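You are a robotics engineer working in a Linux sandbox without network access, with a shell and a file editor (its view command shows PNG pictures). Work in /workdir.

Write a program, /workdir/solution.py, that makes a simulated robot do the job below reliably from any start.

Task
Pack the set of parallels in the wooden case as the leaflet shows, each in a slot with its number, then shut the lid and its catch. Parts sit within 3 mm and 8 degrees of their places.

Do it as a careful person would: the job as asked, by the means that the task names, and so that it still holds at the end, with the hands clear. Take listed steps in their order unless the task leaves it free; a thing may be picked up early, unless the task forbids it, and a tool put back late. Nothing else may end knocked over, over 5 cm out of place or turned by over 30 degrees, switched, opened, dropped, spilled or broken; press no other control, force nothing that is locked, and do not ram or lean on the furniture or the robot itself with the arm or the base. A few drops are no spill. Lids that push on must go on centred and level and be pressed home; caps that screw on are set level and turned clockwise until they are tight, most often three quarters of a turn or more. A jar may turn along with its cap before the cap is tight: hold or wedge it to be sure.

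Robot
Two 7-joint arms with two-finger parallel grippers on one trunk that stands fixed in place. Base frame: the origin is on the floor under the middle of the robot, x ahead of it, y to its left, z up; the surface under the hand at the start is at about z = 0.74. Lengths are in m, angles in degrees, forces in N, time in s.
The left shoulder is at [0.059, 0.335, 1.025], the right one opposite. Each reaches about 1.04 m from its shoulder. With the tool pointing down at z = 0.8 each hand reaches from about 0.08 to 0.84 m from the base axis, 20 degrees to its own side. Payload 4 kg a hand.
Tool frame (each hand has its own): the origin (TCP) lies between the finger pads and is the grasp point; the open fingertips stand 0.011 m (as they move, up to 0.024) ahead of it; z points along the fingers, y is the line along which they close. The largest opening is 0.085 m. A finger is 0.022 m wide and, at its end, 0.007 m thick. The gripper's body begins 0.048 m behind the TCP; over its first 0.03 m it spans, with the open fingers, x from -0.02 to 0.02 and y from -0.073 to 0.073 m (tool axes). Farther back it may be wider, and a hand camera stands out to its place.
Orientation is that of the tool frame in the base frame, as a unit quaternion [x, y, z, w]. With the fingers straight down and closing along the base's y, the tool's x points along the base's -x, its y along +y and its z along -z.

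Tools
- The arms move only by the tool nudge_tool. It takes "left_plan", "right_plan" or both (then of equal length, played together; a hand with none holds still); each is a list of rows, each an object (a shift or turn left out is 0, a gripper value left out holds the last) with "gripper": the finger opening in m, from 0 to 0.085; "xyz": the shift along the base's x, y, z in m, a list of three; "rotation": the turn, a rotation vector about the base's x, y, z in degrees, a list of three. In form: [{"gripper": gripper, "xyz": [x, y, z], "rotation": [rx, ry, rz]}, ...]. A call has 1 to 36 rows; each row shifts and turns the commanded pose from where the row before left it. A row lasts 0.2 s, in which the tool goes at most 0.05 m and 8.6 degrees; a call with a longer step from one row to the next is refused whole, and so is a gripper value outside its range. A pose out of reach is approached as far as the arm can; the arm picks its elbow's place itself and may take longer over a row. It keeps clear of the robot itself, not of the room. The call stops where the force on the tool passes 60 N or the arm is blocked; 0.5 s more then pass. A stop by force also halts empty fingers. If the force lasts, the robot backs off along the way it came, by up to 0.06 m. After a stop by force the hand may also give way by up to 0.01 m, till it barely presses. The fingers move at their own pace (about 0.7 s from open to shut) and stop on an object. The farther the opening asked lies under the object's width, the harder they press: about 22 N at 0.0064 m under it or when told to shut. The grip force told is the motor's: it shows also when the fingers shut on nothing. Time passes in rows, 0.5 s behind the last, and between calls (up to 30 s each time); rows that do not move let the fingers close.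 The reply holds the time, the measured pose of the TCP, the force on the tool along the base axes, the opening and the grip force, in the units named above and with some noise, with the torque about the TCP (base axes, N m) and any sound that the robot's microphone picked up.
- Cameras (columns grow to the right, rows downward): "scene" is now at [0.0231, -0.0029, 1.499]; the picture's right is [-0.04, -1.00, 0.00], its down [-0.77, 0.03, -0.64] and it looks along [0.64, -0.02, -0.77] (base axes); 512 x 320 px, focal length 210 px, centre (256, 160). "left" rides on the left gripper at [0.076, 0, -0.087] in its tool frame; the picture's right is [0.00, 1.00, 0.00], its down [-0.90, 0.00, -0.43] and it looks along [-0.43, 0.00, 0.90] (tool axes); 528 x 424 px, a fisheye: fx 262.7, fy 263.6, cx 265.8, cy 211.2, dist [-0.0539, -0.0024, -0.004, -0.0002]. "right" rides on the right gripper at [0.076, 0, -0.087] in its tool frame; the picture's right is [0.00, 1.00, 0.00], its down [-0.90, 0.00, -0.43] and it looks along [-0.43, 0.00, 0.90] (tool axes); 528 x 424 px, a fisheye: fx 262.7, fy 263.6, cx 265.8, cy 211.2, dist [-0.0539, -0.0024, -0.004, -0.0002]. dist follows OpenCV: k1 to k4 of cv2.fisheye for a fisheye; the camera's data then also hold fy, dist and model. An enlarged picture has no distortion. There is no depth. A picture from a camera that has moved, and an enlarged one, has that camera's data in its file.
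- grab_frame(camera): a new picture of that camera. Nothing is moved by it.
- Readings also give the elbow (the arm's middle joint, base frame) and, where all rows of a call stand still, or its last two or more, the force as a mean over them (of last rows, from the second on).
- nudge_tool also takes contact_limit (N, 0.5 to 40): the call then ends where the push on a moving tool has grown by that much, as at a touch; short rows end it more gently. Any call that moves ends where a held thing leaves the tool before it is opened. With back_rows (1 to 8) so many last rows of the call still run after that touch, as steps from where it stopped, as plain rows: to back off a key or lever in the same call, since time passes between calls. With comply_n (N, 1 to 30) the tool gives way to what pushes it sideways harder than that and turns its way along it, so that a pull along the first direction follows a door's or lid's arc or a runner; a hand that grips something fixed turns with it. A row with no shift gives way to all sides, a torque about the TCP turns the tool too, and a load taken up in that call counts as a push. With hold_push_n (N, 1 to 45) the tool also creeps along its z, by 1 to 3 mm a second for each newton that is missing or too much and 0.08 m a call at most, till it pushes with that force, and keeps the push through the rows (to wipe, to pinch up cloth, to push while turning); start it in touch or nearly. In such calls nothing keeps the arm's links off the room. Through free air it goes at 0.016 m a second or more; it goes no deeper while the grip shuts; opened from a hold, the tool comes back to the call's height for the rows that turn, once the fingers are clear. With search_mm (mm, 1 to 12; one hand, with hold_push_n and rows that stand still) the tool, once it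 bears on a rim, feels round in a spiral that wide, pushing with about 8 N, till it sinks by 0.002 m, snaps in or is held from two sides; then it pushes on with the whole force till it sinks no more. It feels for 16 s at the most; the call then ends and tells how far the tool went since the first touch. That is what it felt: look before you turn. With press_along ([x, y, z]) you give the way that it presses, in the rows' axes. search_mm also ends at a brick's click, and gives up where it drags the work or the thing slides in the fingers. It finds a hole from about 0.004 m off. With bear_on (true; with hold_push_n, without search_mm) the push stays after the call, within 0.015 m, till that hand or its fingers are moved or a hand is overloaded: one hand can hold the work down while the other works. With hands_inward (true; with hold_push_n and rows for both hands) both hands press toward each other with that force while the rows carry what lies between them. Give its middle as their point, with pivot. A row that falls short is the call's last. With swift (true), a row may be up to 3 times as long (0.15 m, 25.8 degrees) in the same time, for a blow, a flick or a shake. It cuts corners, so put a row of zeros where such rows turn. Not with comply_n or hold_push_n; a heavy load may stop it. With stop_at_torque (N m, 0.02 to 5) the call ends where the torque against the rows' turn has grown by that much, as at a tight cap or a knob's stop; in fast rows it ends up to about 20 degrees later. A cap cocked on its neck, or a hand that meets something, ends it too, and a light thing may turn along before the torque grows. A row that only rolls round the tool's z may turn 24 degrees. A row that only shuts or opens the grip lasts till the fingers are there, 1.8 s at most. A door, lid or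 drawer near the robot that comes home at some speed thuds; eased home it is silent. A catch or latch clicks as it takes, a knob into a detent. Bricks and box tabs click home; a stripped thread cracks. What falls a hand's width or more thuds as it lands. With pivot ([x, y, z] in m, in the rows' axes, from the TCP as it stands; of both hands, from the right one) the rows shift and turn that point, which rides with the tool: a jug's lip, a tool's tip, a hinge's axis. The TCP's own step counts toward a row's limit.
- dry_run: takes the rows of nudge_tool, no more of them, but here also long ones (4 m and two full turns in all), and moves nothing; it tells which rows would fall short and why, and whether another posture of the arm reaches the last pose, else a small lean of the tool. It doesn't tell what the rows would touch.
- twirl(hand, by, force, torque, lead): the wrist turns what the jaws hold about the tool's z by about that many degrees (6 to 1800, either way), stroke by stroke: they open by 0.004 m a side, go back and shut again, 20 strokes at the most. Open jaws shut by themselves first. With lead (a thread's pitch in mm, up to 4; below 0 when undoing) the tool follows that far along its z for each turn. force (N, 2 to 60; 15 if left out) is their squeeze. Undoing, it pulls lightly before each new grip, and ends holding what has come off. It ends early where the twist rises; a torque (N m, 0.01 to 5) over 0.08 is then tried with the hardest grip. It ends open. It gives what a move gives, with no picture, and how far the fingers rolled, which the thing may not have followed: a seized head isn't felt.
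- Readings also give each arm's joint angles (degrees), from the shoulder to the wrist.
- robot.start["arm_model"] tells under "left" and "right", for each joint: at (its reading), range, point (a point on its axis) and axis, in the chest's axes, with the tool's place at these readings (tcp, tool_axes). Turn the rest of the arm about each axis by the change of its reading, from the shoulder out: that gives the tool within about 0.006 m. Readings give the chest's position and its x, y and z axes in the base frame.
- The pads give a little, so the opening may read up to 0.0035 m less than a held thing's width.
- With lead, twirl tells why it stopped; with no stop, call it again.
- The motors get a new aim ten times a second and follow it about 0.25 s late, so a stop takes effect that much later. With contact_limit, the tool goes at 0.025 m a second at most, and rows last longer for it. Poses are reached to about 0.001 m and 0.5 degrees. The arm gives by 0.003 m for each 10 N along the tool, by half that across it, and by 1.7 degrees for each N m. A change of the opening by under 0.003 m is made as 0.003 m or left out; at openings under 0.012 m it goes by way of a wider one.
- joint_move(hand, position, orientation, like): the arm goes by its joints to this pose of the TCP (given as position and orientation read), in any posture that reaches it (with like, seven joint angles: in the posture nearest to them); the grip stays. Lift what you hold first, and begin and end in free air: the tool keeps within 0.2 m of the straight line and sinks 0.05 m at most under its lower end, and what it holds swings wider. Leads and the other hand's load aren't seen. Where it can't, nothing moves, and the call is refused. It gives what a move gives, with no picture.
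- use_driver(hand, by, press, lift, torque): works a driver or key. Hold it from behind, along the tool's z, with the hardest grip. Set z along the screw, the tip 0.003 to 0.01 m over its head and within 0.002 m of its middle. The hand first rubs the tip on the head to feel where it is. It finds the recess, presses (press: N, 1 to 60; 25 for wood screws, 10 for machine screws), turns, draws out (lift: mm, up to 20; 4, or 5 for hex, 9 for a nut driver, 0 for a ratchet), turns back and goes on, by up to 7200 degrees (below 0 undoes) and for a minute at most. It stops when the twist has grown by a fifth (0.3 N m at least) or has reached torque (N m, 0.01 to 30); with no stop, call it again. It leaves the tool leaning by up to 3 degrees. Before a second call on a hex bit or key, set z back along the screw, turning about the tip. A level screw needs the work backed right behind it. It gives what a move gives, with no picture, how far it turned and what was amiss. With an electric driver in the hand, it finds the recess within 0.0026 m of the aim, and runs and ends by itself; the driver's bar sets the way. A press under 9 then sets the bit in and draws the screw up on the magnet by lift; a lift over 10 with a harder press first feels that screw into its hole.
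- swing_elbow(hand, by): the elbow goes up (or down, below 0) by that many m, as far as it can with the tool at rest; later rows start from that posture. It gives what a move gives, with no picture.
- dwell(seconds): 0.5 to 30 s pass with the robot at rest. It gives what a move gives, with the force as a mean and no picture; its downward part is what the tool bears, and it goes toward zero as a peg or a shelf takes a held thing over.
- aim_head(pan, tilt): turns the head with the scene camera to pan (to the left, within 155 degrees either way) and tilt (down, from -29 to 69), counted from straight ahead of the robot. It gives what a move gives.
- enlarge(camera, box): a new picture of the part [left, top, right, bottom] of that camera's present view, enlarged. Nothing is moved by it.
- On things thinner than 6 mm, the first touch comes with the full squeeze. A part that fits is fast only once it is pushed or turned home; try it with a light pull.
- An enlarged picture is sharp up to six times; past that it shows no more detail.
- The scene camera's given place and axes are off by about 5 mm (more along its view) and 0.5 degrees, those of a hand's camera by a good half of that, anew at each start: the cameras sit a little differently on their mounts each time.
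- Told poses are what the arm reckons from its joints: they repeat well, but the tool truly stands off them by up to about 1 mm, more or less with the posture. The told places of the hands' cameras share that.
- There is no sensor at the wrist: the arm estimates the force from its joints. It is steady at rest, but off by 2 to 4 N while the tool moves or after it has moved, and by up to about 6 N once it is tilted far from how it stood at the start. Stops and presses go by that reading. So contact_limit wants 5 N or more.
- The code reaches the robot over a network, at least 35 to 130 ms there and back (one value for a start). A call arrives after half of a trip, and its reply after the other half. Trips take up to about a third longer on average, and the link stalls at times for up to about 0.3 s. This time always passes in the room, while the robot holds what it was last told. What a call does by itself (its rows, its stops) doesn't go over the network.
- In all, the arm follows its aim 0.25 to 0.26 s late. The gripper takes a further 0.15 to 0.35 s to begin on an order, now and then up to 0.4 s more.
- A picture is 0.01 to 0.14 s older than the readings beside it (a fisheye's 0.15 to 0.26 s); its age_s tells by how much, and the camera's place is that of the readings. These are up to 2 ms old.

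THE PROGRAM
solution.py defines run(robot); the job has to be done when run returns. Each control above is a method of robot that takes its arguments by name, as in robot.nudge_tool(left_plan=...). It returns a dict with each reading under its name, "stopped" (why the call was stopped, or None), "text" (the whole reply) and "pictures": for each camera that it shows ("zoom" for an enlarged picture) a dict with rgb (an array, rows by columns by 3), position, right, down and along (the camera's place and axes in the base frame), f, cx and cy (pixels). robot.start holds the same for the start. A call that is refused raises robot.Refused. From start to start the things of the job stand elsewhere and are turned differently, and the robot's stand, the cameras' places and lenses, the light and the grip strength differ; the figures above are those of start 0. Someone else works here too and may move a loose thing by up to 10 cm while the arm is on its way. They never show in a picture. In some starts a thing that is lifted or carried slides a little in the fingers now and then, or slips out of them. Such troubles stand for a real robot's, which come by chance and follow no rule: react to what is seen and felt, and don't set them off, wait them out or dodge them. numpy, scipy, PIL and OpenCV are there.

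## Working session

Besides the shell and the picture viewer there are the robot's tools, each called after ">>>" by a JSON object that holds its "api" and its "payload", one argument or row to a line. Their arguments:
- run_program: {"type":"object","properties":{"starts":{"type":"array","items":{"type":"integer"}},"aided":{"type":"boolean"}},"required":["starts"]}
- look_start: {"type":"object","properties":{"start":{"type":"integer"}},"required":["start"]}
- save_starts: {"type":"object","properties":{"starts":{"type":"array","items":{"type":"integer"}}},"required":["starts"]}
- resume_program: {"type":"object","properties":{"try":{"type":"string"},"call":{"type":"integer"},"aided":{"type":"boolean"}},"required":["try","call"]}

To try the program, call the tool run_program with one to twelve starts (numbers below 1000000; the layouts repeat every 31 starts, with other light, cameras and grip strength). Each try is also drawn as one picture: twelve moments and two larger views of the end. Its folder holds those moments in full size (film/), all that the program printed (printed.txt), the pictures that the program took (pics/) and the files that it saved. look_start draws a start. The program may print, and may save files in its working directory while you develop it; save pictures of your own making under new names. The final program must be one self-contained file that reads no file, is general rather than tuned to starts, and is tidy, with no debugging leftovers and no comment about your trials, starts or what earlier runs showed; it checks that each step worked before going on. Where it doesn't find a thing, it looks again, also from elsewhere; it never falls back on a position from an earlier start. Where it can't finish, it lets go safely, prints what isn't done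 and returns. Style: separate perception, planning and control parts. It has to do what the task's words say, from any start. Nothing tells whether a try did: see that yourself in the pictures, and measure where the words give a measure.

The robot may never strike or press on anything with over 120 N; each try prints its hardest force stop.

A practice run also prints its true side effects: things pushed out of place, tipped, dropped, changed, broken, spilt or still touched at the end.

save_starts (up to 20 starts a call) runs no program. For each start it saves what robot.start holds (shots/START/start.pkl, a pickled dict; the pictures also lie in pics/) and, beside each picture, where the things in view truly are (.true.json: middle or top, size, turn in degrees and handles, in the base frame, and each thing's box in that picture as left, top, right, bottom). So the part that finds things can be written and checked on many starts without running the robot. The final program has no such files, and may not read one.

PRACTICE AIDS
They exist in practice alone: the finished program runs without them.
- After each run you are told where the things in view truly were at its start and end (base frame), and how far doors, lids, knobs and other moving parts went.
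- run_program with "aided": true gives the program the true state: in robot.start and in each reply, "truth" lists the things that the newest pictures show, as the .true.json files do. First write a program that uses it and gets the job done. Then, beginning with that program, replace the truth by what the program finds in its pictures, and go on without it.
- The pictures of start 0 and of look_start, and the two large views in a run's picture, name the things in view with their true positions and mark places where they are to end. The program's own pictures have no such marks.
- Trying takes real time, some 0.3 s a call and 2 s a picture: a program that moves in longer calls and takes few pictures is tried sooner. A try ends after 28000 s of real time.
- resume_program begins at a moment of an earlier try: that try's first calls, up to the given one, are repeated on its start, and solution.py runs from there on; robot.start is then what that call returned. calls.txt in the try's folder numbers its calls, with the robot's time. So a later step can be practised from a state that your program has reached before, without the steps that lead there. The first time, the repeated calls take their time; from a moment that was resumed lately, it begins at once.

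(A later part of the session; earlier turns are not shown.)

```bash
cd /workdir && cat src/00_head.py src/10_see.py
```

```text
"""Packs a set of parallels into its wooden case, then shuts the lid and its catch.

The order is the leaflet's: oilstone and oil bottle, then the parallels from the tallest
pair (at the hinge) to the lowest, then the lid, then the catch.

The file has four parts: what is known of the things, perception, planning and control.
Lengths are in metres and angles in radians, but for the rows sent to the robot.
"""
import itertools
from contextlib import contextmanager
from dataclasses import dataclass, field, replace
from functools import cache, cached_property, partial

import cv2
import numpy as np
from numpy.lib.stride_tricks import sliding_window_view
from scipy.ndimage import uniform_filter
from scipy.optimize import least_squares, linear_sum_assignment
from scipy.sparse import csr_array
from scipy.sparse.csgraph import dijkstra
from scipy.spatial.transform import Rotation

MM = 0.001
DEG = np.pi / 180
UP = np.array([0.0, 0.0, 1.0])


class Trouble(Exception):
    """A step did not work."""


class Lost(Trouble):
    """A part is no longer where it was known to be."""

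    def __init__(self, kind, point, how):
        super().__init__(f'the {kind.name} {how}')
        self.kind, self.point = kind, point


# ======================================================================================
# The things and the robot
# ======================================================================================
TABLE_Z = 0.74

# The case's frame: origin in the middle of the insert's top, x along the slots, y to the hinge.
CASE_HALF, INSERT_HALF = np.array([137.3, 97.3]) * MM, np.array([124.6, 89.7]) * MM
CASE_HEIGHT = 28 * MM
INSERT_Z = TABLE_Z + CASE_HEIGHT
RECESS_DEPTH = 8 * MM
SLOT_X, SLOT_PITCH, SLOT_LENGTH, SLOT_WIDTH = 73.9 * MM, 22 * MM, 101.5 * MM, 4.8 * MM
SIZES = (46, 42, 38, 34, 30, 26, 22, 18)                # the slots' numbers, from the hinge on
SLOT_Y = {size: (3.5 - row) * SLOT_PITCH for row, size in enumerate(SIZES)}
POCKET_Y, POCKET_SIZE = -27.9 * MM, (17.7 * MM, 72.2 * MM)
HOLE_Y, HOLE_RADIUS = 52 * MM, 11.8 * MM
ARROW_SIZE = (6.4 * MM, 7.0 * MM)                       # the triangles beside each number
ARROWS = np.array([[side * SLOT_X + end * 21 * MM, y - 9 * MM, 0.0]
                   for side in (-1, 1) for end in (-1, 1) for y in SLOT_Y.values()])
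HINGE = np.array([0.0, 99.0, 0.3]) * MM
LID_OPEN, LID_LENGTH, LID_DEPTH, LID_WALL = 100 * DEG, 196.5 * MM, 48 * MM, 7.5 * MM
HASP_PIVOT = np.array([198.7, 18.0]) * MM               # along the lid, and up from its rim
HASP_LENGTH, HASP_WIDTH = 38 * MM, 26 * MM
HASP_OPEN, HASP_STOP = 80 * DEG, 100 * DEG

RACK_SIZE, RACK_FLOOR_Z = np.array([264.0, 70.0, 15.0]) * MM, TABLE_Z + 7 * MM
FLOORS = np.array([TABLE_Z, RACK_FLOOR_Z, TABLE_Z + RACK_SIZE[2], INSERT_Z - RECESS_DEPTH, INSERT_Z])
LEAFLET_HEIGHT, LEAFLET_LEAN = 0.305, 30 * DEG
CAP_HEIGHT, BOTTLE_SHOULDER = 15 * MM, 19 * MM          # both down from the oil bottle's top

UPPER_ARM, FOREARM, WRIST_TO_TCP = 0.4208, 0.3143, 0.3095
FINGER_WIDTH, FULL_OPENING = 22 * MM, 85 * MM
CAMERA_PLACE = np.array([0.0763, 0.0, -0.0866])         # in the tool's frame
CAMERA_AXES = np.array([[0.0, -0.9026, -0.4305], [1.0, 0.0, 0.0], [0.0, -0.4305, 0.9026]])


def unit(v):
    return v / np.linalg.norm(v, axis=-1, keepdims=True)


def wrap(angle, period=2 * np.pi):
    return (angle + period / 2) % period - period / 2


def turn(vector):
    """The rotation matrix of a rotation vector, or of several."""
    return Rotation.from_rotvec(vector).as_matrix()


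def azimuth(v):
    return np.arctan2(v[..., 1], v[..., 0])


def heading(angle):
    return np.array([np.cos(angle), np.sin(angle), 0.0])


def upturn(way):
    """The least turn, as a rotation vector, that makes a direction point up."""
    return np.cross(way, UP) / np.sinc(np.arccos(np.clip(way[2], -1, 1)) / np.pi)


@dataclass
class Frame:
    """A rigid frame: its origin, and its axes as columns."""
    p: np.ndarray
    R: np.ndarray = field(default_factory=lambda: np.eye(3))

    @staticmethod
    def level(x, y, z, yaw=0.0):
        return Frame(np.array([x, y, z], float), turn(yaw * UP))

    @property
    def yaw(self):
        return azimuth(self.R[:, 0])

    def __call__(self, points):
        return self.p + np.asarray(points) @ self.R.T

    def local(self, points):
        return (np.asarray(points) - self.p) @ self.R

    def __matmul__(self, other):
        return Frame(self(other.p), self.R @ other.R)

    def inverse(self):
        return Frame(-self.p @ self.R, self.R.T)

    def shifted(self, by):
        return Frame(self.p + by, self.R)

    def turned(self, vector, about):
        spin = turn(vector)
        return Frame(about + spin @ (self.p - about), spin @ self.R)


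@dataclass
class Box:
    frame: Frame
    half: np.ndarray

    @staticmethod
    def spanning(frame, low, high):
        low, high = np.array(low, float), np.array(high, float)
        return Box(frame @ Frame((low + high) / 2), (high - low) / 2)

    def grown(self, by):
        return Box(self.frame, self.half + by)

    def distance(self, points):
        d = np.abs(self.frame.local(points)) - self.half
        return np.linalg.norm(np.maximum(d, 0), axis=-1) + np.minimum(d.max(axis=-1), 0)

    def entry(self, eye, ways):
        """At what multiple of each way a sight line from the eye enters the box; infinite if never."""
        start, ways = self.frame.local(eye), ways @ self.frame.R + 1e-12
        near, far = (-start - np.sign(ways) * self.half) / ways, (np.sign(ways) * self.half - start) / ways
        near, far = np.maximum(near.max(axis=-1), 0), far.min(axis=-1)
        return np.where(near < far, near, np.inf)

    def hides(self, eye, points):
        return self.entry(eye, points - eye) < 1

    def points(self, step=np.inf):
        """Its corners, or points all through it."""
        ticks = [np.linspace(-h, h, int(2 * h / step) + 2) for h in self.half]
        return self.frame(np.array(list(itertools.product(*ticks))))


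@dataclass(frozen=True)
class Kind:
    """A kind of part. Its frame has the origin in the middle of its top, and x along it."""
    name: str
    size: tuple             # length, width and height
    top: tuple              # length and width of the top face
    seats: tuple            # x, y and turn of its places in the case
    colours: tuple
    is_round: bool = False

    @property
    def height(self):
        return self.size[2]

    def box(self, frame):
        return Box(frame @ Frame(-self.height / 2 * UP), np.array(self.size) / 2)

    def seat(self, k):
        x, y, yaw = self.seats[k]
        return Frame.level(x, y, self.height - RECESS_DEPTH, yaw)


STONE = Kind('oilstone', (70 * MM, 16 * MM, 20 * MM), (70 * MM, 16 * MM),
             ((0, POCKET_Y, np.pi / 2),), ('stone',))
BOTTLE = Kind('oil bottle', (22 * MM, 22 * MM, 44 * MM), (12.4 * MM, 12.4 * MM),
              ((0, HOLE_Y, 0),), ('cap', 'oil'), is_round=True)
PARALLELS = {size: Kind(f'{size} mm parallel', (100 * MM, 4 * MM, size * MM), (100 * MM, 4 * MM),
                        ((-SLOT_X, y, 0), (SLOT_X, y, 0)), ('steel',))
             for size, y in SLOT_Y.items()}
ALL_KINDS = (STONE, BOTTLE, *PARALLELS.values())

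# How much redder and bluer than the green bench top things are, as logarithms.
HUES = {'bench': (0.0, 0.0), 'insert': (0.12, 0.13), 'steel': (0.24, 0.08), 'rack': (-0.05, 0.5),
        'wood': (0.48, -0.25), 'stone': (0.85, -0.28), 'cap': (0.8, 0.03), 'oil': (0.68, -0.58)}


@dataclass(eq=False)
class Part:
    kind: Kind
    frame: Frame
    seat: int = None        # which of its kind's seats it is packed in
    astray: bool = False    # whether it had to be searched for

    def box(self):
        return self.kind.box(self.frame)


def case_box(case):
    return Box.spanning(case, np.r_[-CASE_HALF, -CASE_HEIGHT], np.r_[CASE_HALF, 0])


def lid_frame(case, angle):
    """The lid opened by `angle`: origin on the hinge, axes like the case's when it is shut."""
    return case @ Frame(HINGE, turn([-angle, 0.0, 0.0]))


def hasp_frame(case, lid, angle):
    """The hasp raised by `angle` from the lid's front: origin on its pivot, -y along it."""
    pivot = np.array([0.0, -HASP_PIVOT[0], HASP_PIVOT[1]])
    return lid_frame(case, lid) @ Frame(pivot, turn([np.pi / 2 - angle, 0.0, 0.0]))


def tip_reach(opening):
    """How far the fingertips stand ahead of the TCP; they swing back as the fingers open."""
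    link, out = 57.2 * MM, opening / 2 - 5 * MM
    return 24 * MM - 0.93 * (link - np.sqrt(link ** 2 - out ** 2))


def finger_boxes(tool, opening):
    """The two fingers, the links behind them and the palm."""
    gap, tip = opening / 2 / MM + 0.3, tip_reach(opening) / MM
    spans = np.array([[[-12, gap, tip - 40], [12, gap + 14, tip + 1]],
                      [[-20, gap, -80], [20, gap + 40, tip - 40]],
                      [[-20, 0, -80], [20, 40, -50]]]) * MM
    return [Box.spanning(tool @ Frame.level(0, 0, 0, side), *span) for side in (0, np.pi) for span in spans]


# ======================================================================================
# Perception
# ======================================================================================
def hues(rgb):
    """How red and how blue colours are against their green."""
    rgb = np.log(np.asarray(rgb, np.float32) + 12)
    return rgb[..., [0, 2]] - rgb[..., 1:2]


def bench_tint(rgb):
    """The hue of the green bench top in a camera; all other hues are told from it."""
    hue = hues(cv2.blur(rgb, (3, 3))).reshape(-1, 2)
    tint = np.median(hue[(hue[:, 0] < -0.15) & (hue[:, 1] < 0)], axis=0)
    for _ in range(3):
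        tint = np.median(hue[np.linalg.norm(hue - tint, axis=1) < 0.07], axis=0)
    return tint


class View:
    """One picture with its camera, which sits off its told place by the frame `mount`."""

    def __init__(self, picture, mount=None, tint=None, fingers=()):
        self.rgb = picture['rgb']
        axes = np.array([picture['right'], picture['down'], picture['along']]).T
        self.told = Frame(np.array(picture['position']), Rotation.from_matrix(axes).as_matrix())
        self.camera = self.told if mount is None else self.told @ mount
        self.focal = np.array([picture['f'], picture.get('fy', picture['f'])])
        self.centre = np.array([picture['cx'], picture['cy']]) - 0.5
        self.lens = picture['dist'] if picture.get('model') == 'fisheye' else None
        self.tint, self.fingers = tint, list(fingers)

    def pixels(self, seen):
        """The pixels of points given in the camera's frame."""
        if self.lens is None:
            return self.centre + self.focal * seen[..., :2] / np.maximum(seen[..., 2:], 1e-4)
        off = np.linalg.norm(seen[..., :2], axis=-1, keepdims=True) + 1e-9
        angle = np.minimum(np.arctan2(off, seen[..., 2:]), 1.4)
        bent = angle * np.polyval(np.r_[self.lens[::-1], 1.0], angle ** 2)
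        return self.centre + self.focal * bent * seen[..., :2] / off

    def project(self, points):
        return self.pixels(self.camera.local(points))

    def at_height(self, points, z):
        """Where the sight lines to the points pass at a height."""
        sight = points - self.camera.p
        return self.camera.p + sight * (z - self.camera.p[2]) / sight[..., 2:]

    def shows(self, points, screens=(), border=2):
        """Whether points lie in the picture, hidden neither by the fingers nor by the screens."""
        pixels, size = self.project(points), np.array(self.rgb.shape[1::-1])
        shown = np.all((pixels > border) & (pixels < size - 1 - border), axis=-1)
        for box in self.fingers + list(screens):
            shown &= ~box.hides(self.camera.p, points)
        return shown

    def sample(self, image, points):
        """An image of this view at a two-dimensional array of points; zero outside it."""
        return cv2.remap(image, self.project(points).astype(np.float32), None, cv2.INTER_LINEAR)

    def colours(self, points):
        return self.sample(self.rgb.astype(np.float32), points)

    @cached_property
    def nearest_hues(self):
        rgb = cv2.GaussianBlur(self.rgb.astype(np.float32), (0, 0), 1.0)
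        misses = np.linalg.norm(hues(rgb)[:, :, None] - self.tint - list(HUES.values()), axis=-1)
        return np.where(rgb.max(axis=-1) > 35, misses.argmin(axis=-1), -1)

    def mask(self, colours):
        """An image that is 1 where the picture has one of the named colours."""
        return np.float32(np.isin(self.nearest_hues, [list(HUES).index(name) for name in colours]))

    @cached_property
    def slopes(self):
        """The products xx, xy and yy of how the colours change along x and y of the picture."""
        rgb = cv2.GaussianBlur(np.log(self.rgb.astype(np.float32) + 25), (0, 0), 1.1)
        y, x = np.gradient(rgb, axis=(0, 1))
        return np.dstack([(a * b).mean(axis=-1) for a, b in ((x, x), (x, y), (y, y))])

    def edges(self, points, along):
        """How clearly, from 0 to 1, an edge runs through the points in the given directions."""
        u, v = np.moveaxis(unit(self.project(points + MM * along) - self.project(points) + 1e-9), -1, 0)
        xx, xy, yy = np.moveaxis(self.sample(self.slopes, points), -1, 0)
        astray = np.clip(u * u * xx + 2 * u * v * xy + v * v * yy, 0, xx + yy)
        slope = np.maximum(np.sqrt(xx + yy - astray) - np.sqrt(astray), 0)
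        return slope / (slope + 0.06)

    @cached_property
    def lines(self):
        """The long straight lines in an enlarged picture, each as the rays to its two ends."""
        finder, rgb = cv2.createLineSegmentDetector(cv2.LSD_REFINE_STD, 0.6), self.rgb.astype(np.float32)
        images = [90 * (brightness(rgb) - 2.7), 100 * (hues(cv2.blur(rgb, (3, 3)))[..., 0] + 1)]
        found = [finder.detect(np.clip(image, 0, 255).astype(np.uint8))[0] for image in images]
        ends = np.vstack([np.zeros((0, 1, 4))] + [f for f in found if f is not None]).reshape(-1, 2, 2)
        ends = ends[np.argsort(-np.linalg.norm(ends[:, 0] - ends[:, 1], axis=1))[:110]]
        return np.dstack([(ends - self.centre) / self.focal, np.ones(ends.shape[:2])]) @ self.camera.R.T


class Patch:
    """A rectangle in a frame's xy plane, as a grid on which pictures are laid flat."""

    def __init__(self, frame, half, step):
        self.frame, self.step = frame, step
        self.count = np.round(np.array(half) / step).astype(int)
        x, y = np.meshgrid(*[np.arange(-n, n + 1) * step for n in self.count])
        self.xy = np.stack([x, y], axis=-1)
        self.points = frame(np.stack([x, y, 0 * x], axis=-1))

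    def point(self, column, row):
        return self.frame(np.r_[(np.array([column, row]) - self.count) * self.step, 0.0])


def brightness(rgb):
    return np.log(rgb.mean(axis=-1) + 12.0).astype(np.float32)


def peak(scores):
    """The height of a score map's peak, and its column and row to a fraction of a cell."""
    row, column = np.unravel_index(np.argmax(scores), scores.shape)
    place = []
    for line, k in ((scores[row], column), (scores[:, column], row)):
        inner = 0 < k < len(line) - 1
        bend = 2 * line[k] - line[k - 1] - line[k + 1] if inner else 0.0
        place.append(k + (0.5 * (line[k + 1] - line[k - 1]) / bend if bend > 0 else 0.0))
    return scores[row, column], place


def spread(mask, cells):
    return cv2.dilate(mask.astype(np.uint8), np.ones((2 * cells + 1,) * 2, np.uint8)) > 0


# ---- fitting outlines -----------------------------------------------------------------
# An outline is an array of [point, direction of the edge there], in a thing's own frame.
def trace(lines, count):
    """The outline along some straight lines, each given by its two ends."""
    start, end = np.array(lines, float).swapaxes(0, 1)
    along = unit(end - start)
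    points = np.linspace(start + MM * along, end - MM * along, count, axis=1)
    return np.stack(np.broadcast_arrays(points, along[:, None]), axis=2).reshape(-1, 2, 3)


def sides(corners):
    return list(zip(corners, np.roll(corners, 1, axis=0)))


def rectangle(x, y):
    return np.array([[x, y, 0], [-x, y, 0], [-x, -y, 0], [x, -y, 0]])


def climb(score, size):
    """The best of a few numbers between -3 and 3, by differential evolution from zero."""
    random = np.random.default_rng(0)
    xs = np.clip(random.normal(0, 1.3, (1500, size)), -3, 3) * (random.random((1500, size)) < 0.6)
    scores = score(xs)
    for step in 0.4 * 0.78 ** np.arange(18):
        best = np.argsort(-scores)[:40]
        a, b, c = xs[random.choice(best, (3, 350))]
        young = np.where(random.random(a.shape) < 0.7, a, b) + random.random((350, 1)) ** 2 * (b - c)
        young = np.clip(young + random.normal(0, step, a.shape) * (random.random(a.shape) < 0.5), -3, 3)
        xs, scores = np.vstack([xs[best], young]), np.r_[scores[best], score(young)]
    return xs[np.argmax(scores)]


def fit_outline(views, outlines, frame, freedom, screens=()):
    """The frame near the given one that lays the outlines on the pictures' edges.

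    `freedom` says how far it is likely off: three shifts and three turns in its own axes.
    Also returned is how clearly each point of the outlines then shows.
    """
    outlines = [o[view.shows(frame(o[:, 0]), screens)] for view, o in zip(views, outlines)]
    if min(len(o) for o in outlines) < 8:
        return frame, np.zeros(1)

    def support(xs):
        origins = frame(xs[:, None, :3] * freedom[:3])
        axes = (frame.R @ turn(xs[:, 3:] * freedom[3:])).transpose(0, 2, 1)
        return np.hstack([view.edges(origins + o[:, 0] @ axes, o[:, 1] @ axes)
                          for view, o in zip(views, outlines)])

    x = climb(lambda xs: support(xs).mean(axis=1) - 0.015 * np.log1p(xs ** 2).sum(axis=1), 6)
    fitted = frame @ Frame(x[:3] * freedom[:3], turn(x[3:] * freedom[3:]))
    log(fit=(outlines, fitted, support(x[None])[0]))
    return fitted, support(x[None])[0]


def leeway(x, y, z, roll, pitch, yaw):
    """A freedom for a fit, from millimetres and degrees."""
    return np.array([x * MM, y * MM, z * MM, roll * DEG, pitch * DEG, yaw * DEG])


# ---- the case -------------------------------------------------------------------------
def case_patterns(step):
    """The open case from above: the shades of its insert, and where it is of wood."""
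    fine = Patch(Frame(np.zeros(3)), (CASE_HALF + 10 * MM) // step * step, step / 4)
    x, y = np.abs(fine.xy[..., 0]), fine.xy[..., 1]
    shade = np.ones(x.shape, np.float32)
    for slot_y in SLOT_Y.values():
        shade[(np.abs(x - SLOT_X) < 24 * MM) & (np.abs(y - slot_y + 8.3 * MM) < 2.8 * MM)] = 0.8
        shade[(np.abs(x - SLOT_X) < SLOT_LENGTH / 2) & (np.abs(y - slot_y) < SLOT_WIDTH / 2)] = 0
    shade[(x < POCKET_SIZE[0] / 2) & (np.abs(y - POCKET_Y) < POCKET_SIZE[1] / 2)] = 0
    shade[np.hypot(x, y - HOLE_Y) < HOLE_RADIUS] = 0
    wood = (x < CASE_HALF[0]) & (y > -CASE_HALF[1]) & (np.abs(fine.xy) > INSERT_HALF).any(axis=-1)
    return [cv2.GaussianBlur(np.float32(pattern), (0, 0), 2.5)[::4, ::4] for pattern in (shade, wood)]


def match_case(view, around, half, yaws, step):
    """The best place for the open case near a frame, and how well it fits (up to 1)."""
    shade, wood = case_patterns(step)
    inner = (slice(int(20 * MM / step), -int(20 * MM / step)),) * 2
    patch = Patch(around, (half, half), step)
    rgb = view.colours(patch.points)
    light, warmth = brightness(rgb), np.log((rgb[..., 0] + 12) / (rgb[..., 2] + 12))
    flat = np.dstack([np.clip(light - cv2.GaussianBlur(light, (0, 0), 20 * MM / step), -0.6, 0.3),
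                      np.clip(warmth - view.tint[0] + view.tint[1], 0.4, 0.8)]).astype(np.float32)
    noise = np.random.default_rng(0).normal(0, 0.01, flat.shape).astype(np.float32)
    middle, best = tuple(patch.count.astype(float)), (-1.0, None)
    for yaw in yaws:
        turned = noise + cv2.warpAffine(flat, cv2.getRotationMatrix2D(middle, yaw / DEG, 1),
                                        light.shape, borderValue=(0.0, 0.4))
        score, place = peak(cv2.matchTemplate(turned[inner][..., 0], shade[inner], cv2.TM_CCOEFF_NORMED)
                            + cv2.matchTemplate(turned[..., 1], wood, cv2.TM_CCOEFF_NORMED))
        if score / 2 > best[0]:
            shift = (np.array(place) + np.array(wood.shape[::-1]) // 2 - patch.count) * step
            best = score / 2, around @ Frame.level(0, 0, 0, yaw) @ Frame(np.r_[shift, 0.0])
    return best


def find_case(view):
    """The open case anywhere on the bench, or None."""
    bench = Frame.level(0.65, 0.0, INSERT_Z)
    _, rough = match_case(view, bench, 0.47, np.arange(0, 360, 3) * DEG, 3 * MM)
    yaws = [side + k * DEG for side in (0, np.pi) for k in range(-3, 4)]
    score, case = match_case(view, rough, 0.2, yaws, 1.5 * MM)
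    return case if score > 0.4 else None


def case_outline():
    """The printed triangles, with two points on each side, and the border of the insert."""
    width, height = ARROW_SIZE
    arrow = np.array([[-width / 2, -height / 3, 0], [width / 2, -height / 3, 0], [0, 2 * height / 3, 0]])
    return np.vstack([trace(sides(place + arrow), 5).reshape(3, 5, 2, 3)[:, 1::2].reshape(-1, 2, 3)
                      for place in ARROWS] + [trace(sides(rectangle(*INSERT_HALF)), 20)])


def refine_case(view, case, near, screens, calibrated=True):
    """The case's frame to a few tenths of a millimetre around a point of it, or None."""
    about = Frame(case.local(near) * [1, 1, 0])
    outline = case_outline() - [about.p, np.zeros(3)]
    level = Frame(np.r_[case.p[:2], INSERT_Z], case.R)
    freedom = leeway(2, 2, 0.4, 0, 0, 0.6) if calibrated else leeway(2, 2, 3, 0.3, 0.3, 0.6)
    fitted, support = fit_outline([view], [outline], level @ about, freedom, screens)
    return fitted @ about.inverse() if np.sum(support > 0.3) >= max(20, 0.75 * len(support)) else None


def refine_shut_case(view, case):
    """The case's frame by the top of its shut lid, or None if the lid is not seen to be shut."""
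    outline = trace(sides(rectangle(*CASE_HALF) + LID_DEPTH * UP), 30)
    fitted, support = fit_outline([view], [outline], case, leeway(3, 3, 0.5, 0, 0, 1))
    log('  shut', show(case.inverse() @ fitted), len(support), np.mean(support > 0.3))
    return fitted if np.sum(support > 0.3) >= max(30, 0.7 * len(support)) else None


def find_arrows(view, case, search):
    """Which of the insert's printed triangles show near their places, and at which pixels."""
    step, (width, height) = 0.2 * MM, ARROW_SIZE
    fine = Patch(Frame(np.zeros(3)), (4.6 * MM, 4.8 * MM), step / 4)
    rise = fine.xy[..., 1] / height + 1 / 3 + 0.1
    inside = (rise > 0) & (np.abs(fine.xy[..., 0]) < width / 2 * (1 - rise))
    pattern = cv2.GaussianBlur(np.float32(~inside), (0, 0), 6)[::4, ::4]
    mask = np.float32(spread(inside, 16) & (rise < 0.95))[::4, ::4]
    lift = np.array([0.0, 0.1 * height, 0.0])
    found, pixels = [], []
    for k in np.flatnonzero(view.shows(case(ARROWS), border=12)):
        patch = Patch(case @ Frame(ARROWS[k] + lift), fine.count * fine.step + search, step)
        flat = view.colours(patch.points).mean(axis=-1)
        scores = cv2.matchTemplate(flat, pattern, cv2.TM_CCOEFF_NORMED, mask=mask)
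        score, place = peak(np.nan_to_num(scores, nan=0.0, posinf=0.0, neginf=0.0))
        if score > 0.82 and 0 < min(place) and max(place) < len(scores) - 1:
            middle = patch.point(*(place + np.array(pattern.shape[::-1]) // 2))
            found.append(k)
            pixels.append(view.project(middle - case.R @ lift))
    return np.array(found, int), np.array(pixels).reshape(-1, 2)


def fit_mount(views, cases):
    """How a hand's camera sits off its told place, from views of the case at several turns."""
    arrows = [find_arrows(view, case, 1.5 * MM) for view, case in zip(views, cases)]
    doubt = np.concatenate([[3 * MM] * 3, [0.3 * DEG] * 3, [0.1] * 3,
                            np.tile([0.5 * MM] * 3 + [0.08 * DEG] * 3, len(views))])

    def frames(x):
        x = x * doubt
        case = Frame.level(*cases[0].p[:2] + x[6:8], INSERT_Z, cases[0].yaw + x[8])
        strays = [Frame(stray[:3], turn(stray[3:])) for stray in x[9:].reshape(-1, 6)]
        return Frame(x[:3], turn(x[3:6])), case, strays

    def misses(x):
        mount, case, strays = frames(x)
        seen = [view.pixels((view.told @ stray @ mount).local(case(ARROWS[found]))) - pixels
                for view, stray, (found, pixels) in zip(views, strays, arrows)]
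        return np.r_[np.concatenate(seen).ravel() / 0.3, x]

    return frames(least_squares(misses, np.zeros(len(doubt))).x)[:2]
```

```bash
cd /workdir && cat src/12_see_parts.py
```

```text
# ---- the bench and the loose parts ----------------------------------------------------
def blobs(mask, least):
    count, labels, stats, _ = cv2.connectedComponentsWithStats(mask.astype(np.uint8))
    return [labels == k for k in range(1, count) if stats[k, cv2.CC_STAT_AREA] >= least]


def footprint(points):
    """The least level rectangle around some points: its frame, length and width."""
    middle, spans, angle = cv2.minAreaRect(points[:, :2].astype(np.float32))
    yaw = wrap((angle + (90 if spans[0] < spans[1] else 0)) * DEG, np.pi)
    return Frame.level(*middle, points[0, 2], yaw), max(spans), min(spans)


def blanked(view, image, boxes):
    """A copy of an image of a view, with zeros where the boxes and the fingers show."""
    image = image.copy()
    for box in list(boxes) + view.fingers:
        pixels = np.clip(view.project(box.points(0.03)), -2000, 2000).astype(np.int32)
        cv2.fillConvexPoly(image, cv2.convexHull(pixels), 0)
    return image


class BenchMap:
    """A picture laid flat on the bench, without the parts of it that some boxes take up."""

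    def __init__(self, view, screens):
        self.view = view
        self.patch = Patch(Frame.level(0.67, 0.0, TABLE_Z), (0.42, 0.66), 1.5 * MM)
        rgb = view.colours(self.patch.points)
        clear = blanked(view, np.ones(view.rgb.shape[:2], np.float32), screens)
        self.seen = (view.sample(clear, self.patch.points) > 0.5) & (rgb.max(axis=-1) > 45)
        self.red, self.blue = np.moveaxis(cv2.blur(hues(rgb), (2, 2)) - view.tint, -1, 0)
        self.green = self.seen & (np.hypot(self.red, self.blue) < 0.13)
        self.light = brightness(rgb) - np.median(brightness(rgb)[self.green])

    def racks(self):
        """The blue racks on the green, each with a mark for how well it shows."""
        blue = ~spread(~spread(self.seen & (self.blue > 0.45), 8), 8)
        for blob in blobs(blue, 4000):
            top = self.view.at_height(self.patch.points[blob], TABLE_Z + RACK_SIZE[2])
            frame, length, width = footprint(top)
            miss = abs(length - RACK_SIZE[0]) + abs(width - RACK_SIZE[1])
            around = spread(blob, 10) & ~spread(blob, 4) & self.seen & (self.blue < 0.4)
            if miss < 0.06 and self.green[around].sum() > 0.4 * around.sum():
                sight = frame.p - self.view.camera.p
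                yield 1 - 10 * miss + 0.3 * np.linalg.norm(sight[:2]) / sight[2], frame

    def top(self):
        """Points of the bench that show green."""
        return self.patch.points[~spread(~self.green, 4)][:, :2]

    def leaflet(self, bench):
        """The two ends of the foot of the leaflet, where it stands on the bench, or None."""
        paper = self.seen & (self.light > 0.25) & (np.hypot(self.red - 0.35, self.blue - 0.08) < 0.2)
        paper &= bench.distance(self.patch.points) < 0
        paper = ~spread(~spread(spread(~spread(~paper, 3), 3), 6), 6)
        sheets = blobs(paper, 2500)
        if not sheets:
            return None
        points = self.patch.points[max(sheets, key=np.sum)]
        foot = points[points[:, 0] < points[:, 0].min() + 0.03]
        return foot.min(axis=0), foot.max(axis=0)


def block_outline(size, eye):
    """The edges of a block that an eye sees; the face that looks at it counts the most."""
    half, faces = np.array(size) / 2, []
    for axis, sign in itertools.product(range(3), (1, -1)):
        spans = np.delete(np.diag(half), axis, axis=0)
        centre = sign * half[axis] * np.eye(3)[axis] - half[2] * UP
        sight = unit(eye - centre)
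        u, v = spans - np.outer(spans @ sight, sight)
        breadth = 2 * np.linalg.norm(np.cross(u, v)) / max(np.linalg.norm(u), np.linalg.norm(v))
        if sign * sight[axis] > 0 and breadth > 1.5 * MM:
            faces.append((sign * sight[axis], sides(centre + rectangle(1, 1)[:, :2] @ spans)))
    lines = {}
    for rank, (_, edges) in enumerate(sorted(faces, key=lambda face: -face[0])):
        for a, b in edges:
            lines.setdefault(tuple((a + b).round(6)), trace([(a, b)], 4 if rank else 12))
    return np.vstack(list(lines.values()))


def bottle_outline(height, eye):
    """The rims and the flanks of the oil bottle that an eye sees."""
    cap, body = BOTTLE.top[0] / 2, BOTTLE.size[0] / 2
    outward = np.array([heading(a * DEG) for a in range(0, 360, 15)])
    parts = []
    for radius, depth, whole in ((cap, 0, eye[2] > 0), (cap, CAP_HEIGHT, False),
                                 (body, BOTTLE_SHOULDER, eye[2] > 0), (body, height, eye[2] < -height)):
        rim = np.stack([radius * outward - depth * UP, np.cross(UP, outward)], axis=1)
        parts.append(rim[whole | (outward @ eye > radius)])
    if np.linalg.norm(eye[:2]) > 0.3 * np.linalg.norm(eye):
        across = unit(np.cross(UP, eye))
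        parts.append(trace([(s * r * across - a * UP, s * r * across - b * UP) for s in (1, -1)
                            for r, a, b in ((cap, 0, CAP_HEIGHT), (body, BOTTLE_SHOULDER, height))], 5))
    return np.vstack(parts)


def fit_part(views, kind, frame, freedom, screens=(), sunk=0.0):
    """A part's frame near the given one, and how clearly it shows there, from 0 to 1.

    The freedom counts in level axes, x heading the way of the part's.
    """
    level, height = Frame.level(*frame.p, frame.yaw), kind.height - sunk
    tilt, eyes = level.inverse() @ frame, [frame.local(view.camera.p) for view in views]
    outlines = [bottle_outline(height, eye) if kind.is_round
                else block_outline((*kind.size[:2], height), eye) for eye in eyes]
    fitted, support = fit_outline(views, [o @ tilt.R.T for o in outlines], level, freedom, screens)
    return fitted @ tilt, support.mean()


def fit_held(view, kind, frame):
    """The frame of a part in the fingers: as it was gripped, slid down or, seldom, turned."""
    fits, pitch = [], 1.2 if kind.is_round else 0.15
    pads = [box.grown(1.3 * MM) for box in view.fingers[::3]]
    for drop, freedom, doubt in ((0, leeway(0.8, 0.4, 0.3, 0, pitch, 0.2), 0.0),
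                                 (5, leeway(0.8, 0.4, 1.4, 0, pitch, 0.2), 0.04),
                                 (3, leeway(2.0, 0.4, 2.5, 0, 3.0, 0.2), 0.15)):
        fitted, clear = fit_part([view], kind, frame.shifted(-drop * MM * UP), freedom, pads)
        fits.append((clear - doubt, fitted))
    log('  held', [(round(c, 2), show(frame.inverse() @ f)) for c, f in fits])
    clear, fitted = max(fits, key=lambda fit: fit[0])
    return fitted if clear > 0.3 else frame


def find_at_seat(view, kind, seat, screens):
    """The seat if a part shows in it; its frame if it rests on the rim; None if it is not there."""
    lying = [(seat, 0.6), (seat.shifted(RECESS_DEPTH * UP), 1.5)]
    for end in () if kind.is_round else (-1, 1):
        foot = seat([end * kind.size[0] / 2, 0.0, -kind.height])
        tilted = seat.turned(end * RECESS_DEPTH / kind.size[0] * seat.R[:, 1], foot)
        lying.append((tilted.shifted(-end * 3 * MM * seat.R[:, 0]), 2.0))
    fits = [fit_part([view], kind, frame, leeway(along, 0.7, 0.3, 0, 0.1, 0.3), screens, RECESS_DEPTH)
            for frame, along in lying]
    log('  seated', np.round([fit[1] for fit in fits], 2), show(seat.inverse() @ fits[0][0]))
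    frame, clear = max([(seat, fits[0][1])] + fits[1:], key=lambda fit: fit[1])
    return frame if clear > 0.3 else None


def find_parallels(view, rack):
    """For each parallel that stands across a rack, its frame and clearness if of each size."""
    kind, step = PARALLELS[34], 0.5 * MM
    around = Frame.level(*rack.p[:2], RACK_FLOOR_Z + kind.height, rack.yaw + np.pi / 2)
    fine = Patch(around, np.array(kind.top) / 2 + 4 * MM, step)
    pattern = np.float32((np.abs(fine.xy) < np.array(kind.top) / 2).all(axis=-1))
    places = Patch(around, (12 * MM, RACK_SIZE[0] / 2 + 10 * MM), step)
    flat = view.colours(Patch(around, (fine.count + places.count) * step, step).points).mean(axis=-1)
    scores = cv2.matchTemplate(flat, cv2.GaussianBlur(pattern, (0, 0), 1.0), cv2.TM_CCOEFF_NORMED)
    outline, found = trace(sides(rectangle(*np.array(kind.top) / 2)), 12), []
    while scores.max() > 0.45:
        _, (column, row) = peak(scores)
        scores[max(int(row) - 20, 0):int(row) + 21] = 0
        fits = []
        for kind in PARALLELS.values():
            top = Frame(view.at_height(places.point(column, row), RACK_FLOOR_Z + kind.height), around.R)
            frame, support = fit_outline([view], [outline], top, leeway(2, 0.6, 0, 0, 0, 0.7))
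            fits.append((frame, support.mean()))
        if max(clear for _, clear in fits) > 0.45:
            found.append(fits)
    return found


def name_parallels(found):
    """The parts that best explain such fits, with at most a pair of each size."""
    clear = np.array([[clear for _, clear in fits] for fits in found]).reshape(-1, len(SIZES))
    rows, columns = linear_sum_assignment(np.repeat(clear, 2, axis=1), maximize=True)
    return [Part(PARALLELS[SIZES[k]], found[row][k][0]) for row, k in zip(rows, columns // 2)]


# ---- searching for a part that may lie anyhow -----------------------------------------
def sightings(view, kind, top, screens):
    """Points of the bench where a wide picture has the colour of a kind, with the areas."""
    patch = Patch(Frame(np.r_[top.frame.p[:2], TABLE_Z + 10 * MM]), top.half[:2] - 15 * MM, 1.5 * MM)
    mask = view.sample(blanked(view, view.mask(kind.colours), screens), patch.points) > 0.5
    for blob in blobs(spread(mask, 3), 100):
        solid = blob & ~spread(~mask, 1)
        if solid.sum() > 5:
            yield patch.points[solid].mean(axis=0), (blob & mask).sum() * patch.step ** 2


def frame_along(origin, x):
    """A frame with a given x axis and a level y axis."""
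    y = unit(np.cross(UP, x) + 1e-9)
    return Frame(origin, np.array([x, y, np.cross(x, y)]).T)


def gaps(points, boxes):
    return np.min([box.distance(points) for box in boxes], axis=0)


def block_edges(half, step):
    """Points along the twelve edges of a block, and for each the axis along which it runs."""
    points, runs = [], []
    for run, signs in itertools.product(range(3), itertools.product((-1, 1), repeat=2)):
        ticks = np.linspace(-1, 1, int(2 * half[run] / step) + 2)[1:-1]
        points += [np.insert(np.array(signs, float), run, tick) * half for tick in ticks]
        runs += [run] * len(ticks)
    return np.array(points), np.array(runs)


class Clues:
    """An enlarged picture, with what the known things hide in it and which edges they explain."""

    def __init__(self, view, fixtures, parts):
        self.view, size = view, np.array(view.rgb.shape[1::-1])
        grid = np.dstack(np.meshgrid(*[np.arange(1, count, 3) for count in size]))
        rays = unit(np.dstack([(grid - view.centre) / view.focal, np.ones(grid.shape[:2])])) @ view.camera.R.T
        boxes = [part.box() for part in parts]
        depth = np.min([box.entry(view.camera.p, rays) for box in fixtures + boxes + view.fingers], axis=0)
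        self.depth = cv2.resize(np.float32(np.minimum(depth, 2)), size, interpolation=cv2.INTER_NEAREST)
        known = np.zeros(size[::-1], bool)
        for box in boxes:
            points = box.frame(block_edges(box.half, MM)[0])
            columns, rows = view.project(points[self.open(points[None])[0]]).round().clip(0, size - 1).astype(int).T
            known[rows, columns] = True
        self.fresh = np.float32(1 - 0.85 * spread(known, 3))

    def open(self, points):
        """Whether no known thing hides the points."""
        return np.linalg.norm(points - self.view.camera.p, axis=-1) < self.view.sample(self.depth, points) + 3 * MM

    def edges(self, points, along):
        """How clearly edges show at the points, and how much that tells."""
        return self.view.edges(points, along), self.open(points) * self.view.sample(self.fresh, points)


def free_edges(clues, length, colours, solids):
    """Frames on edges of a length and colour that no known thing explains, x along them."""
    ends = []
    for a, b in itertools.combinations([clue.view for clue in clues], 2):
        normals = unit(np.cross(b.lines[:, 0], b.lines[:, 1]))
        depths = normals @ (b.camera.p - a.camera.p) / (a.lines @ normals.T)
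        ends.append((a.camera.p + a.lines[:, :, None] * depths[..., None]).swapaxes(1, 2).reshape(-1, 2, 3))
    ends = np.vstack(ends)
    middles, spans = ends.mean(axis=1), ends[:, 1] - ends[:, 0]
    sizes = np.linalg.norm(spans, axis=1)
    likely = (np.abs(middles[:, 2] - TABLE_Z - 0.055) < 0.055) & (sizes > 0.25 * length) & (sizes < 1.1 * length)
    likely[likely] = gaps(middles[likely], solids) > 0.5 * MM
    if not likely.any():
        return []
    middles, ways = middles[likely, None][:30000], unit(spans[likely, None])[:30000]
    points = middles + ways * np.linspace(-length, length, 81)[:, None]
    clear, weight = np.array([clue.edges(points, ways) for clue in clues]).swapaxes(0, 1)
    clear *= [clue.view.sample(np.float32(spread(clue.view.mask(colours), 3)), points) for clue in clues]
    support = ((clear * weight).sum(axis=0) + 0.1) / (weight.sum(axis=0) + 1)
    scores = sliding_window_view(support, 45, axis=1) @ np.r_[-2, -2, np.ones(41), -2, -2] / 41
    frames = []
    for k in np.argsort(-scores.max(axis=1))[:600]:
        middle, way = points[k, scores[k].argmax() + 22], ways[k, 0]
        tips = middle + np.outer([-0.5, 0.5], length * way)
        if len(frames) < 24 and all(np.abs(frame.local(tips) * [0.04, 1, 1]).max() > 2.5 * MM for frame in frames):
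            frames.append(frame_along(middle, way))
    return frames


def rate_blocks(clues, kind, frames):
    """How much blocks at some frames explain of the pictures.

    Steel faces that look up are bright and plain, with clear edges; the others mirror the bench.
    """
    half = np.array(kind.size) / 2
    axes = np.array([frame.R for frame in frames])
    middles = np.array([frame.p for frame in frames]) - half[2] * axes[:, :, 2]
    local, runs = block_edges(half, 5 * MM)
    normals = np.sign(local) * (1 - np.eye(3)[runs])
    inner = np.array(list(itertools.product(np.linspace(-0.9, 0.9, 10), (-1, 1), (-0.65, -0.2, 0.2, 0.65)))) * half
    total = 0.0
    for clue in clues:
        eyes = np.einsum('ni,nij->nj', clue.view.camera.p - middles, axes)[:, None]
        facing = normals * unit(eyes - local)
        expected = 0.12 + 0.3 * np.clip(normals * axes[:, None, 2] * (facing > 0), 0, 1).max(axis=-1)
        clear, weight = clue.edges(middles[:, None] + local @ axes.transpose(0, 2, 1), axes[:, :, runs].swapaxes(1, 2))
        total = total + ((clear - expected) * weight * np.clip(facing.max(axis=-1) / 0.25, 0, 1)).sum(axis=1)
        points, side = middles[:, None] + inner @ axes.transpose(0, 2, 1), np.sign(inner[:, 1])
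        weight = clue.open(points) * np.clip(side * axes[:, 2:, 1], 0, 1) * (side * unit(eyes)[..., 1] > 0.25)
        clear = np.maximum(*[clue.view.edges(points, axes[:, None, :, run]) for run in (0, 2)])
        total = total - (clear * weight).sum(axis=1)
    return total / len(clues) / 40


def resting_frames(edge, run, kind, solids, floors):
    """Frames in which a block rests on known things, with an edge along one of its axes there."""
    half, order = np.array(kind.size) / 2, np.roll(np.arange(3), run)
    axes = np.vstack([edge.R @ turn(np.outer(np.arange(0, 360, 3) * DEG, [1, 0, 0]))[:, :, order]] * 2)
    middles = edge.p - np.einsum('nij,nj->ni', axes, np.repeat([[0, 1, 1], [0, -1, 1]], 120, axis=0)[:, order] * half)
    points = middles[:, None] + Box(Frame(np.zeros(3)), half).points(12 * MM) @ axes.transpose(0, 2, 1)
    under, around = [gaps(points, boxes[:1] + [box for box in boxes if box.distance(edge.p) < 0.11]).min(axis=1)
                     for boxes in (floors, solids)]
    rests = (under > -2.5 * MM) & (around < 4 * MM)
    return [Frame(middle + half[2] * R[:, 2], R) for middle, R in zip(middles[rests], axes[rests])]


def nudged_frames(part):
    """Frames in which an upright part may be after a knock: slid along or tipped sideways."""
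    foot = part.frame(-part.kind.height * UP)
    return [part.frame.turned(roll * DEG * part.frame.R[:, 0], foot).shifted(slide * MM * part.frame.R[:, 0])
            for roll in np.arange(-24, 24.1, 1.5) for slide in range(-20, 21, 4)]


def bottle_guesses(views, near, screens):
    """Frames in which the pictures may show the oil bottle, by its red cap and amber body."""
    def carve(colours, middle, half):
        masks = [blanked(view, view.mask(colours), screens) for view in views]
        patch = Patch(Frame(np.r_[middle[:2], TABLE_Z]), (half, half), 1.5 * MM)
        points = patch.points + np.arange(0, 0.09, 1.5 * MM)[:, None, None, None] * UP
        flat = points.reshape(-1, points.shape[2], 3)
        votes = np.sum([view.sample(mask, flat) > 0.5 for view, mask in zip(views, masks)], axis=0)
        return points, votes.reshape(points.shape[:3])

    points, votes = carve(('cap', 'stone'), near, 0.12)
    fill = uniform_filter(votes ** 2.0, 7) - uniform_filter(votes ** 2.0, 21)
    if fill.max() < 1:
        return []
    cap = points[np.unravel_index(fill.argmax(), fill.shape)]
    cap = points[(np.linalg.norm(points - cap, axis=-1) < 12 * MM) & (votes == votes.max())].mean(axis=0)
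    points, votes = carve(('oil',), cap, 0.04)
    body = points[(np.linalg.norm(points - cap, axis=-1) < 40 * MM) & (votes >= max(votes.max(), 2))]
    ways = [UP] + ([unit(cap - body.mean(axis=0)), unit((cap - body.mean(axis=0)) * [1, 1, 0])] if len(body) else [])
    return [frame_along(cap + CAP_HEIGHT / 2 * way, way) @ Frame(np.zeros(3), turn([0.0, np.pi / 2, 0.0]))
            for way in ways]


def flipped(kind, frame):
    return frame @ Frame(-kind.height * UP, turn([np.pi, 0.0, 0.0]))


def ink_under_top(views, kind, frame):
    """How much print shows where a parallel has its number, just under its top."""
    ink = []
    for view in views:
        face = np.array([0.0, np.sign(frame.local(view.camera.p)[1]) * kind.size[1] / 2, -5 * MM])
        patch = Patch(frame @ Frame(face, turn([np.pi / 2, 0.0, 0.0])), (7 * MM, 1.5 * MM), 0.25 * MM)
        ink.append(brightness(view.colours(patch.points)).std())
    return np.median(ink)


def settled(kind, frame):
    """The frame made level and set on the floor under it, as far as it nearly is so."""
    corners, axis = kind.box(frame).points(), np.abs(frame.R[2]).argmax()
    level = frame.turned(upturn(frame.R[:, axis] * np.sign(frame.R[2, axis])), corners.mean(axis=0))
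    if np.linalg.norm(kind.box(level).points() - corners, axis=1).max() > 2 * MM:
        return frame
    rises = FLOORS - kind.box(level).points()[:, 2].min()
    rise = rises[np.abs(rises).argmin()]
    return level.shifted(rise * UP) if abs(rise) < 2 * MM else level


def colour_share(views, kind, frame, screens):
    """How much of a block's uppermost face the pictures show, and in the block's colour."""
    half, axis = np.array(kind.size) / 2, np.abs(frame.R[2]).argmax()
    out = np.eye(3)[axis]
    face = Box(kind.box(frame).frame @ Frame(np.sign(frame.R[2, axis]) * half * out), (half - MM) * (1 - out))
    points = face.points(4 * MM)[None]
    return np.mean([view.sample(view.mask(kind.colours), points) * view.shows(points, screens) for view in views])


def find_bottle(views, near, screens):
    """The frame of the oil bottle, however it lies, if some close pictures show it; or None."""
    fits = [fit_part(views, BOTTLE, guess, leeway(2, 2, 3, 6, 6, 6), screens)
            for guess in bottle_guesses(views, near, screens)]
    frame, clear = max(fits, key=lambda fit: fit[1], default=(None, 0.0))
    return settled(BOTTLE, frame) if clear > 0.33 else None


def is_rightly_sized(clues, kind, frame):
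    """Whether no parallel of the next size explains the pictures clearly better."""
    rivals = [rate_blocks(clues, other, [frame, frame @ Frame((other.height - kind.height) * UP)]).max()
              for other in PARALLELS.values() if 0 < abs(other.height - kind.height) < 5 * MM]
    return kind is STONE or max(rivals) < rate_blocks(clues, kind, [frame])[0] + 0.03


def seem_moved(views, bench):
    """The loose blocks whose places some close pictures show, but not the blocks themselves."""
    clues = [Clues(view, bench.furniture(), []) for view in views]
    return [part for part in bench.loose() if not part.kind.is_round
            and sum(view.shows(part.frame.p, bench.screens(without=part), 40) for view in views) > 1
            and rate_blocks(clues, part.kind, [part.frame])[0] < 0.12]


def find_block(views, bench):
    """A block that the bench lacks and some close pictures show, or None."""
    solids, floors, screens = bench.boxes(), bench.boxes(sunk=RECESS_DEPTH), bench.screens()
    clues = [Clues(view, bench.furniture(), bench.parts) for view in views]
    edges, guesses, fits = cache(partial(free_edges, clues, solids=solids)), [], []
    for kind in bench.missing()[:4]:
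        groups = [(0.0, resting_frames(edge, run, kind, solids, floors))
                  for run in ((0,) if kind is STONE else (0, 2)) for edge in edges(kind.size[run], kind.colours)]
        groups += [(0.1, nudged_frames(part)) for part in bench.former
                   if part.kind is kind and any(view.shows(part.frame.p) for view in views)]
        for bonus, frames in groups:
            rates = rate_blocks(clues, kind, frames) if frames else np.zeros(1)
            if rates.max() > 0.02:
                guesses.append((rates.max() + bonus, bonus, kind, frames[rates.argmax()]))
    for _, bonus, kind, guess in sorted(guesses, key=lambda guess: -guess[0])[:6]:
        frame = settled(kind, fit_part(views, kind, guess, leeway(2, 0.6, 0.6, 2, 0.7, 0.5), screens)[0])
        rate = rate_blocks(clues, kind, [frame])[0]
        log('  guess', kind.name, round(_, 2), round(rate, 2), kind.box(frame).frame.p.round(3), frame.R[2].round(2), round(float(colour_share(views, kind, frame, screens)), 2), is_rightly_sized(clues, kind, frame))
        if rate > 0.2 and colour_share(views, kind, frame, screens) > 0.25 and is_rightly_sized(clues, kind, frame):
            fits.append((rate + bonus + 0.04 * (np.abs(frame.R[2]).max() > 0.9999), kind, frame))
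    if not fits:
        return None
    rate, kind, frame = max(fits, key=lambda fit: fit[0])
    log(rate=rate)
    ways, lying = (frame, flipped(kind, frame)), kind is not STONE and abs(frame.R[2, 2]) < 0.9
    return Part(kind, max(ways, key=lambda way: ink_under_top(views, kind, way) if lying else way.R[2, 2]))
```

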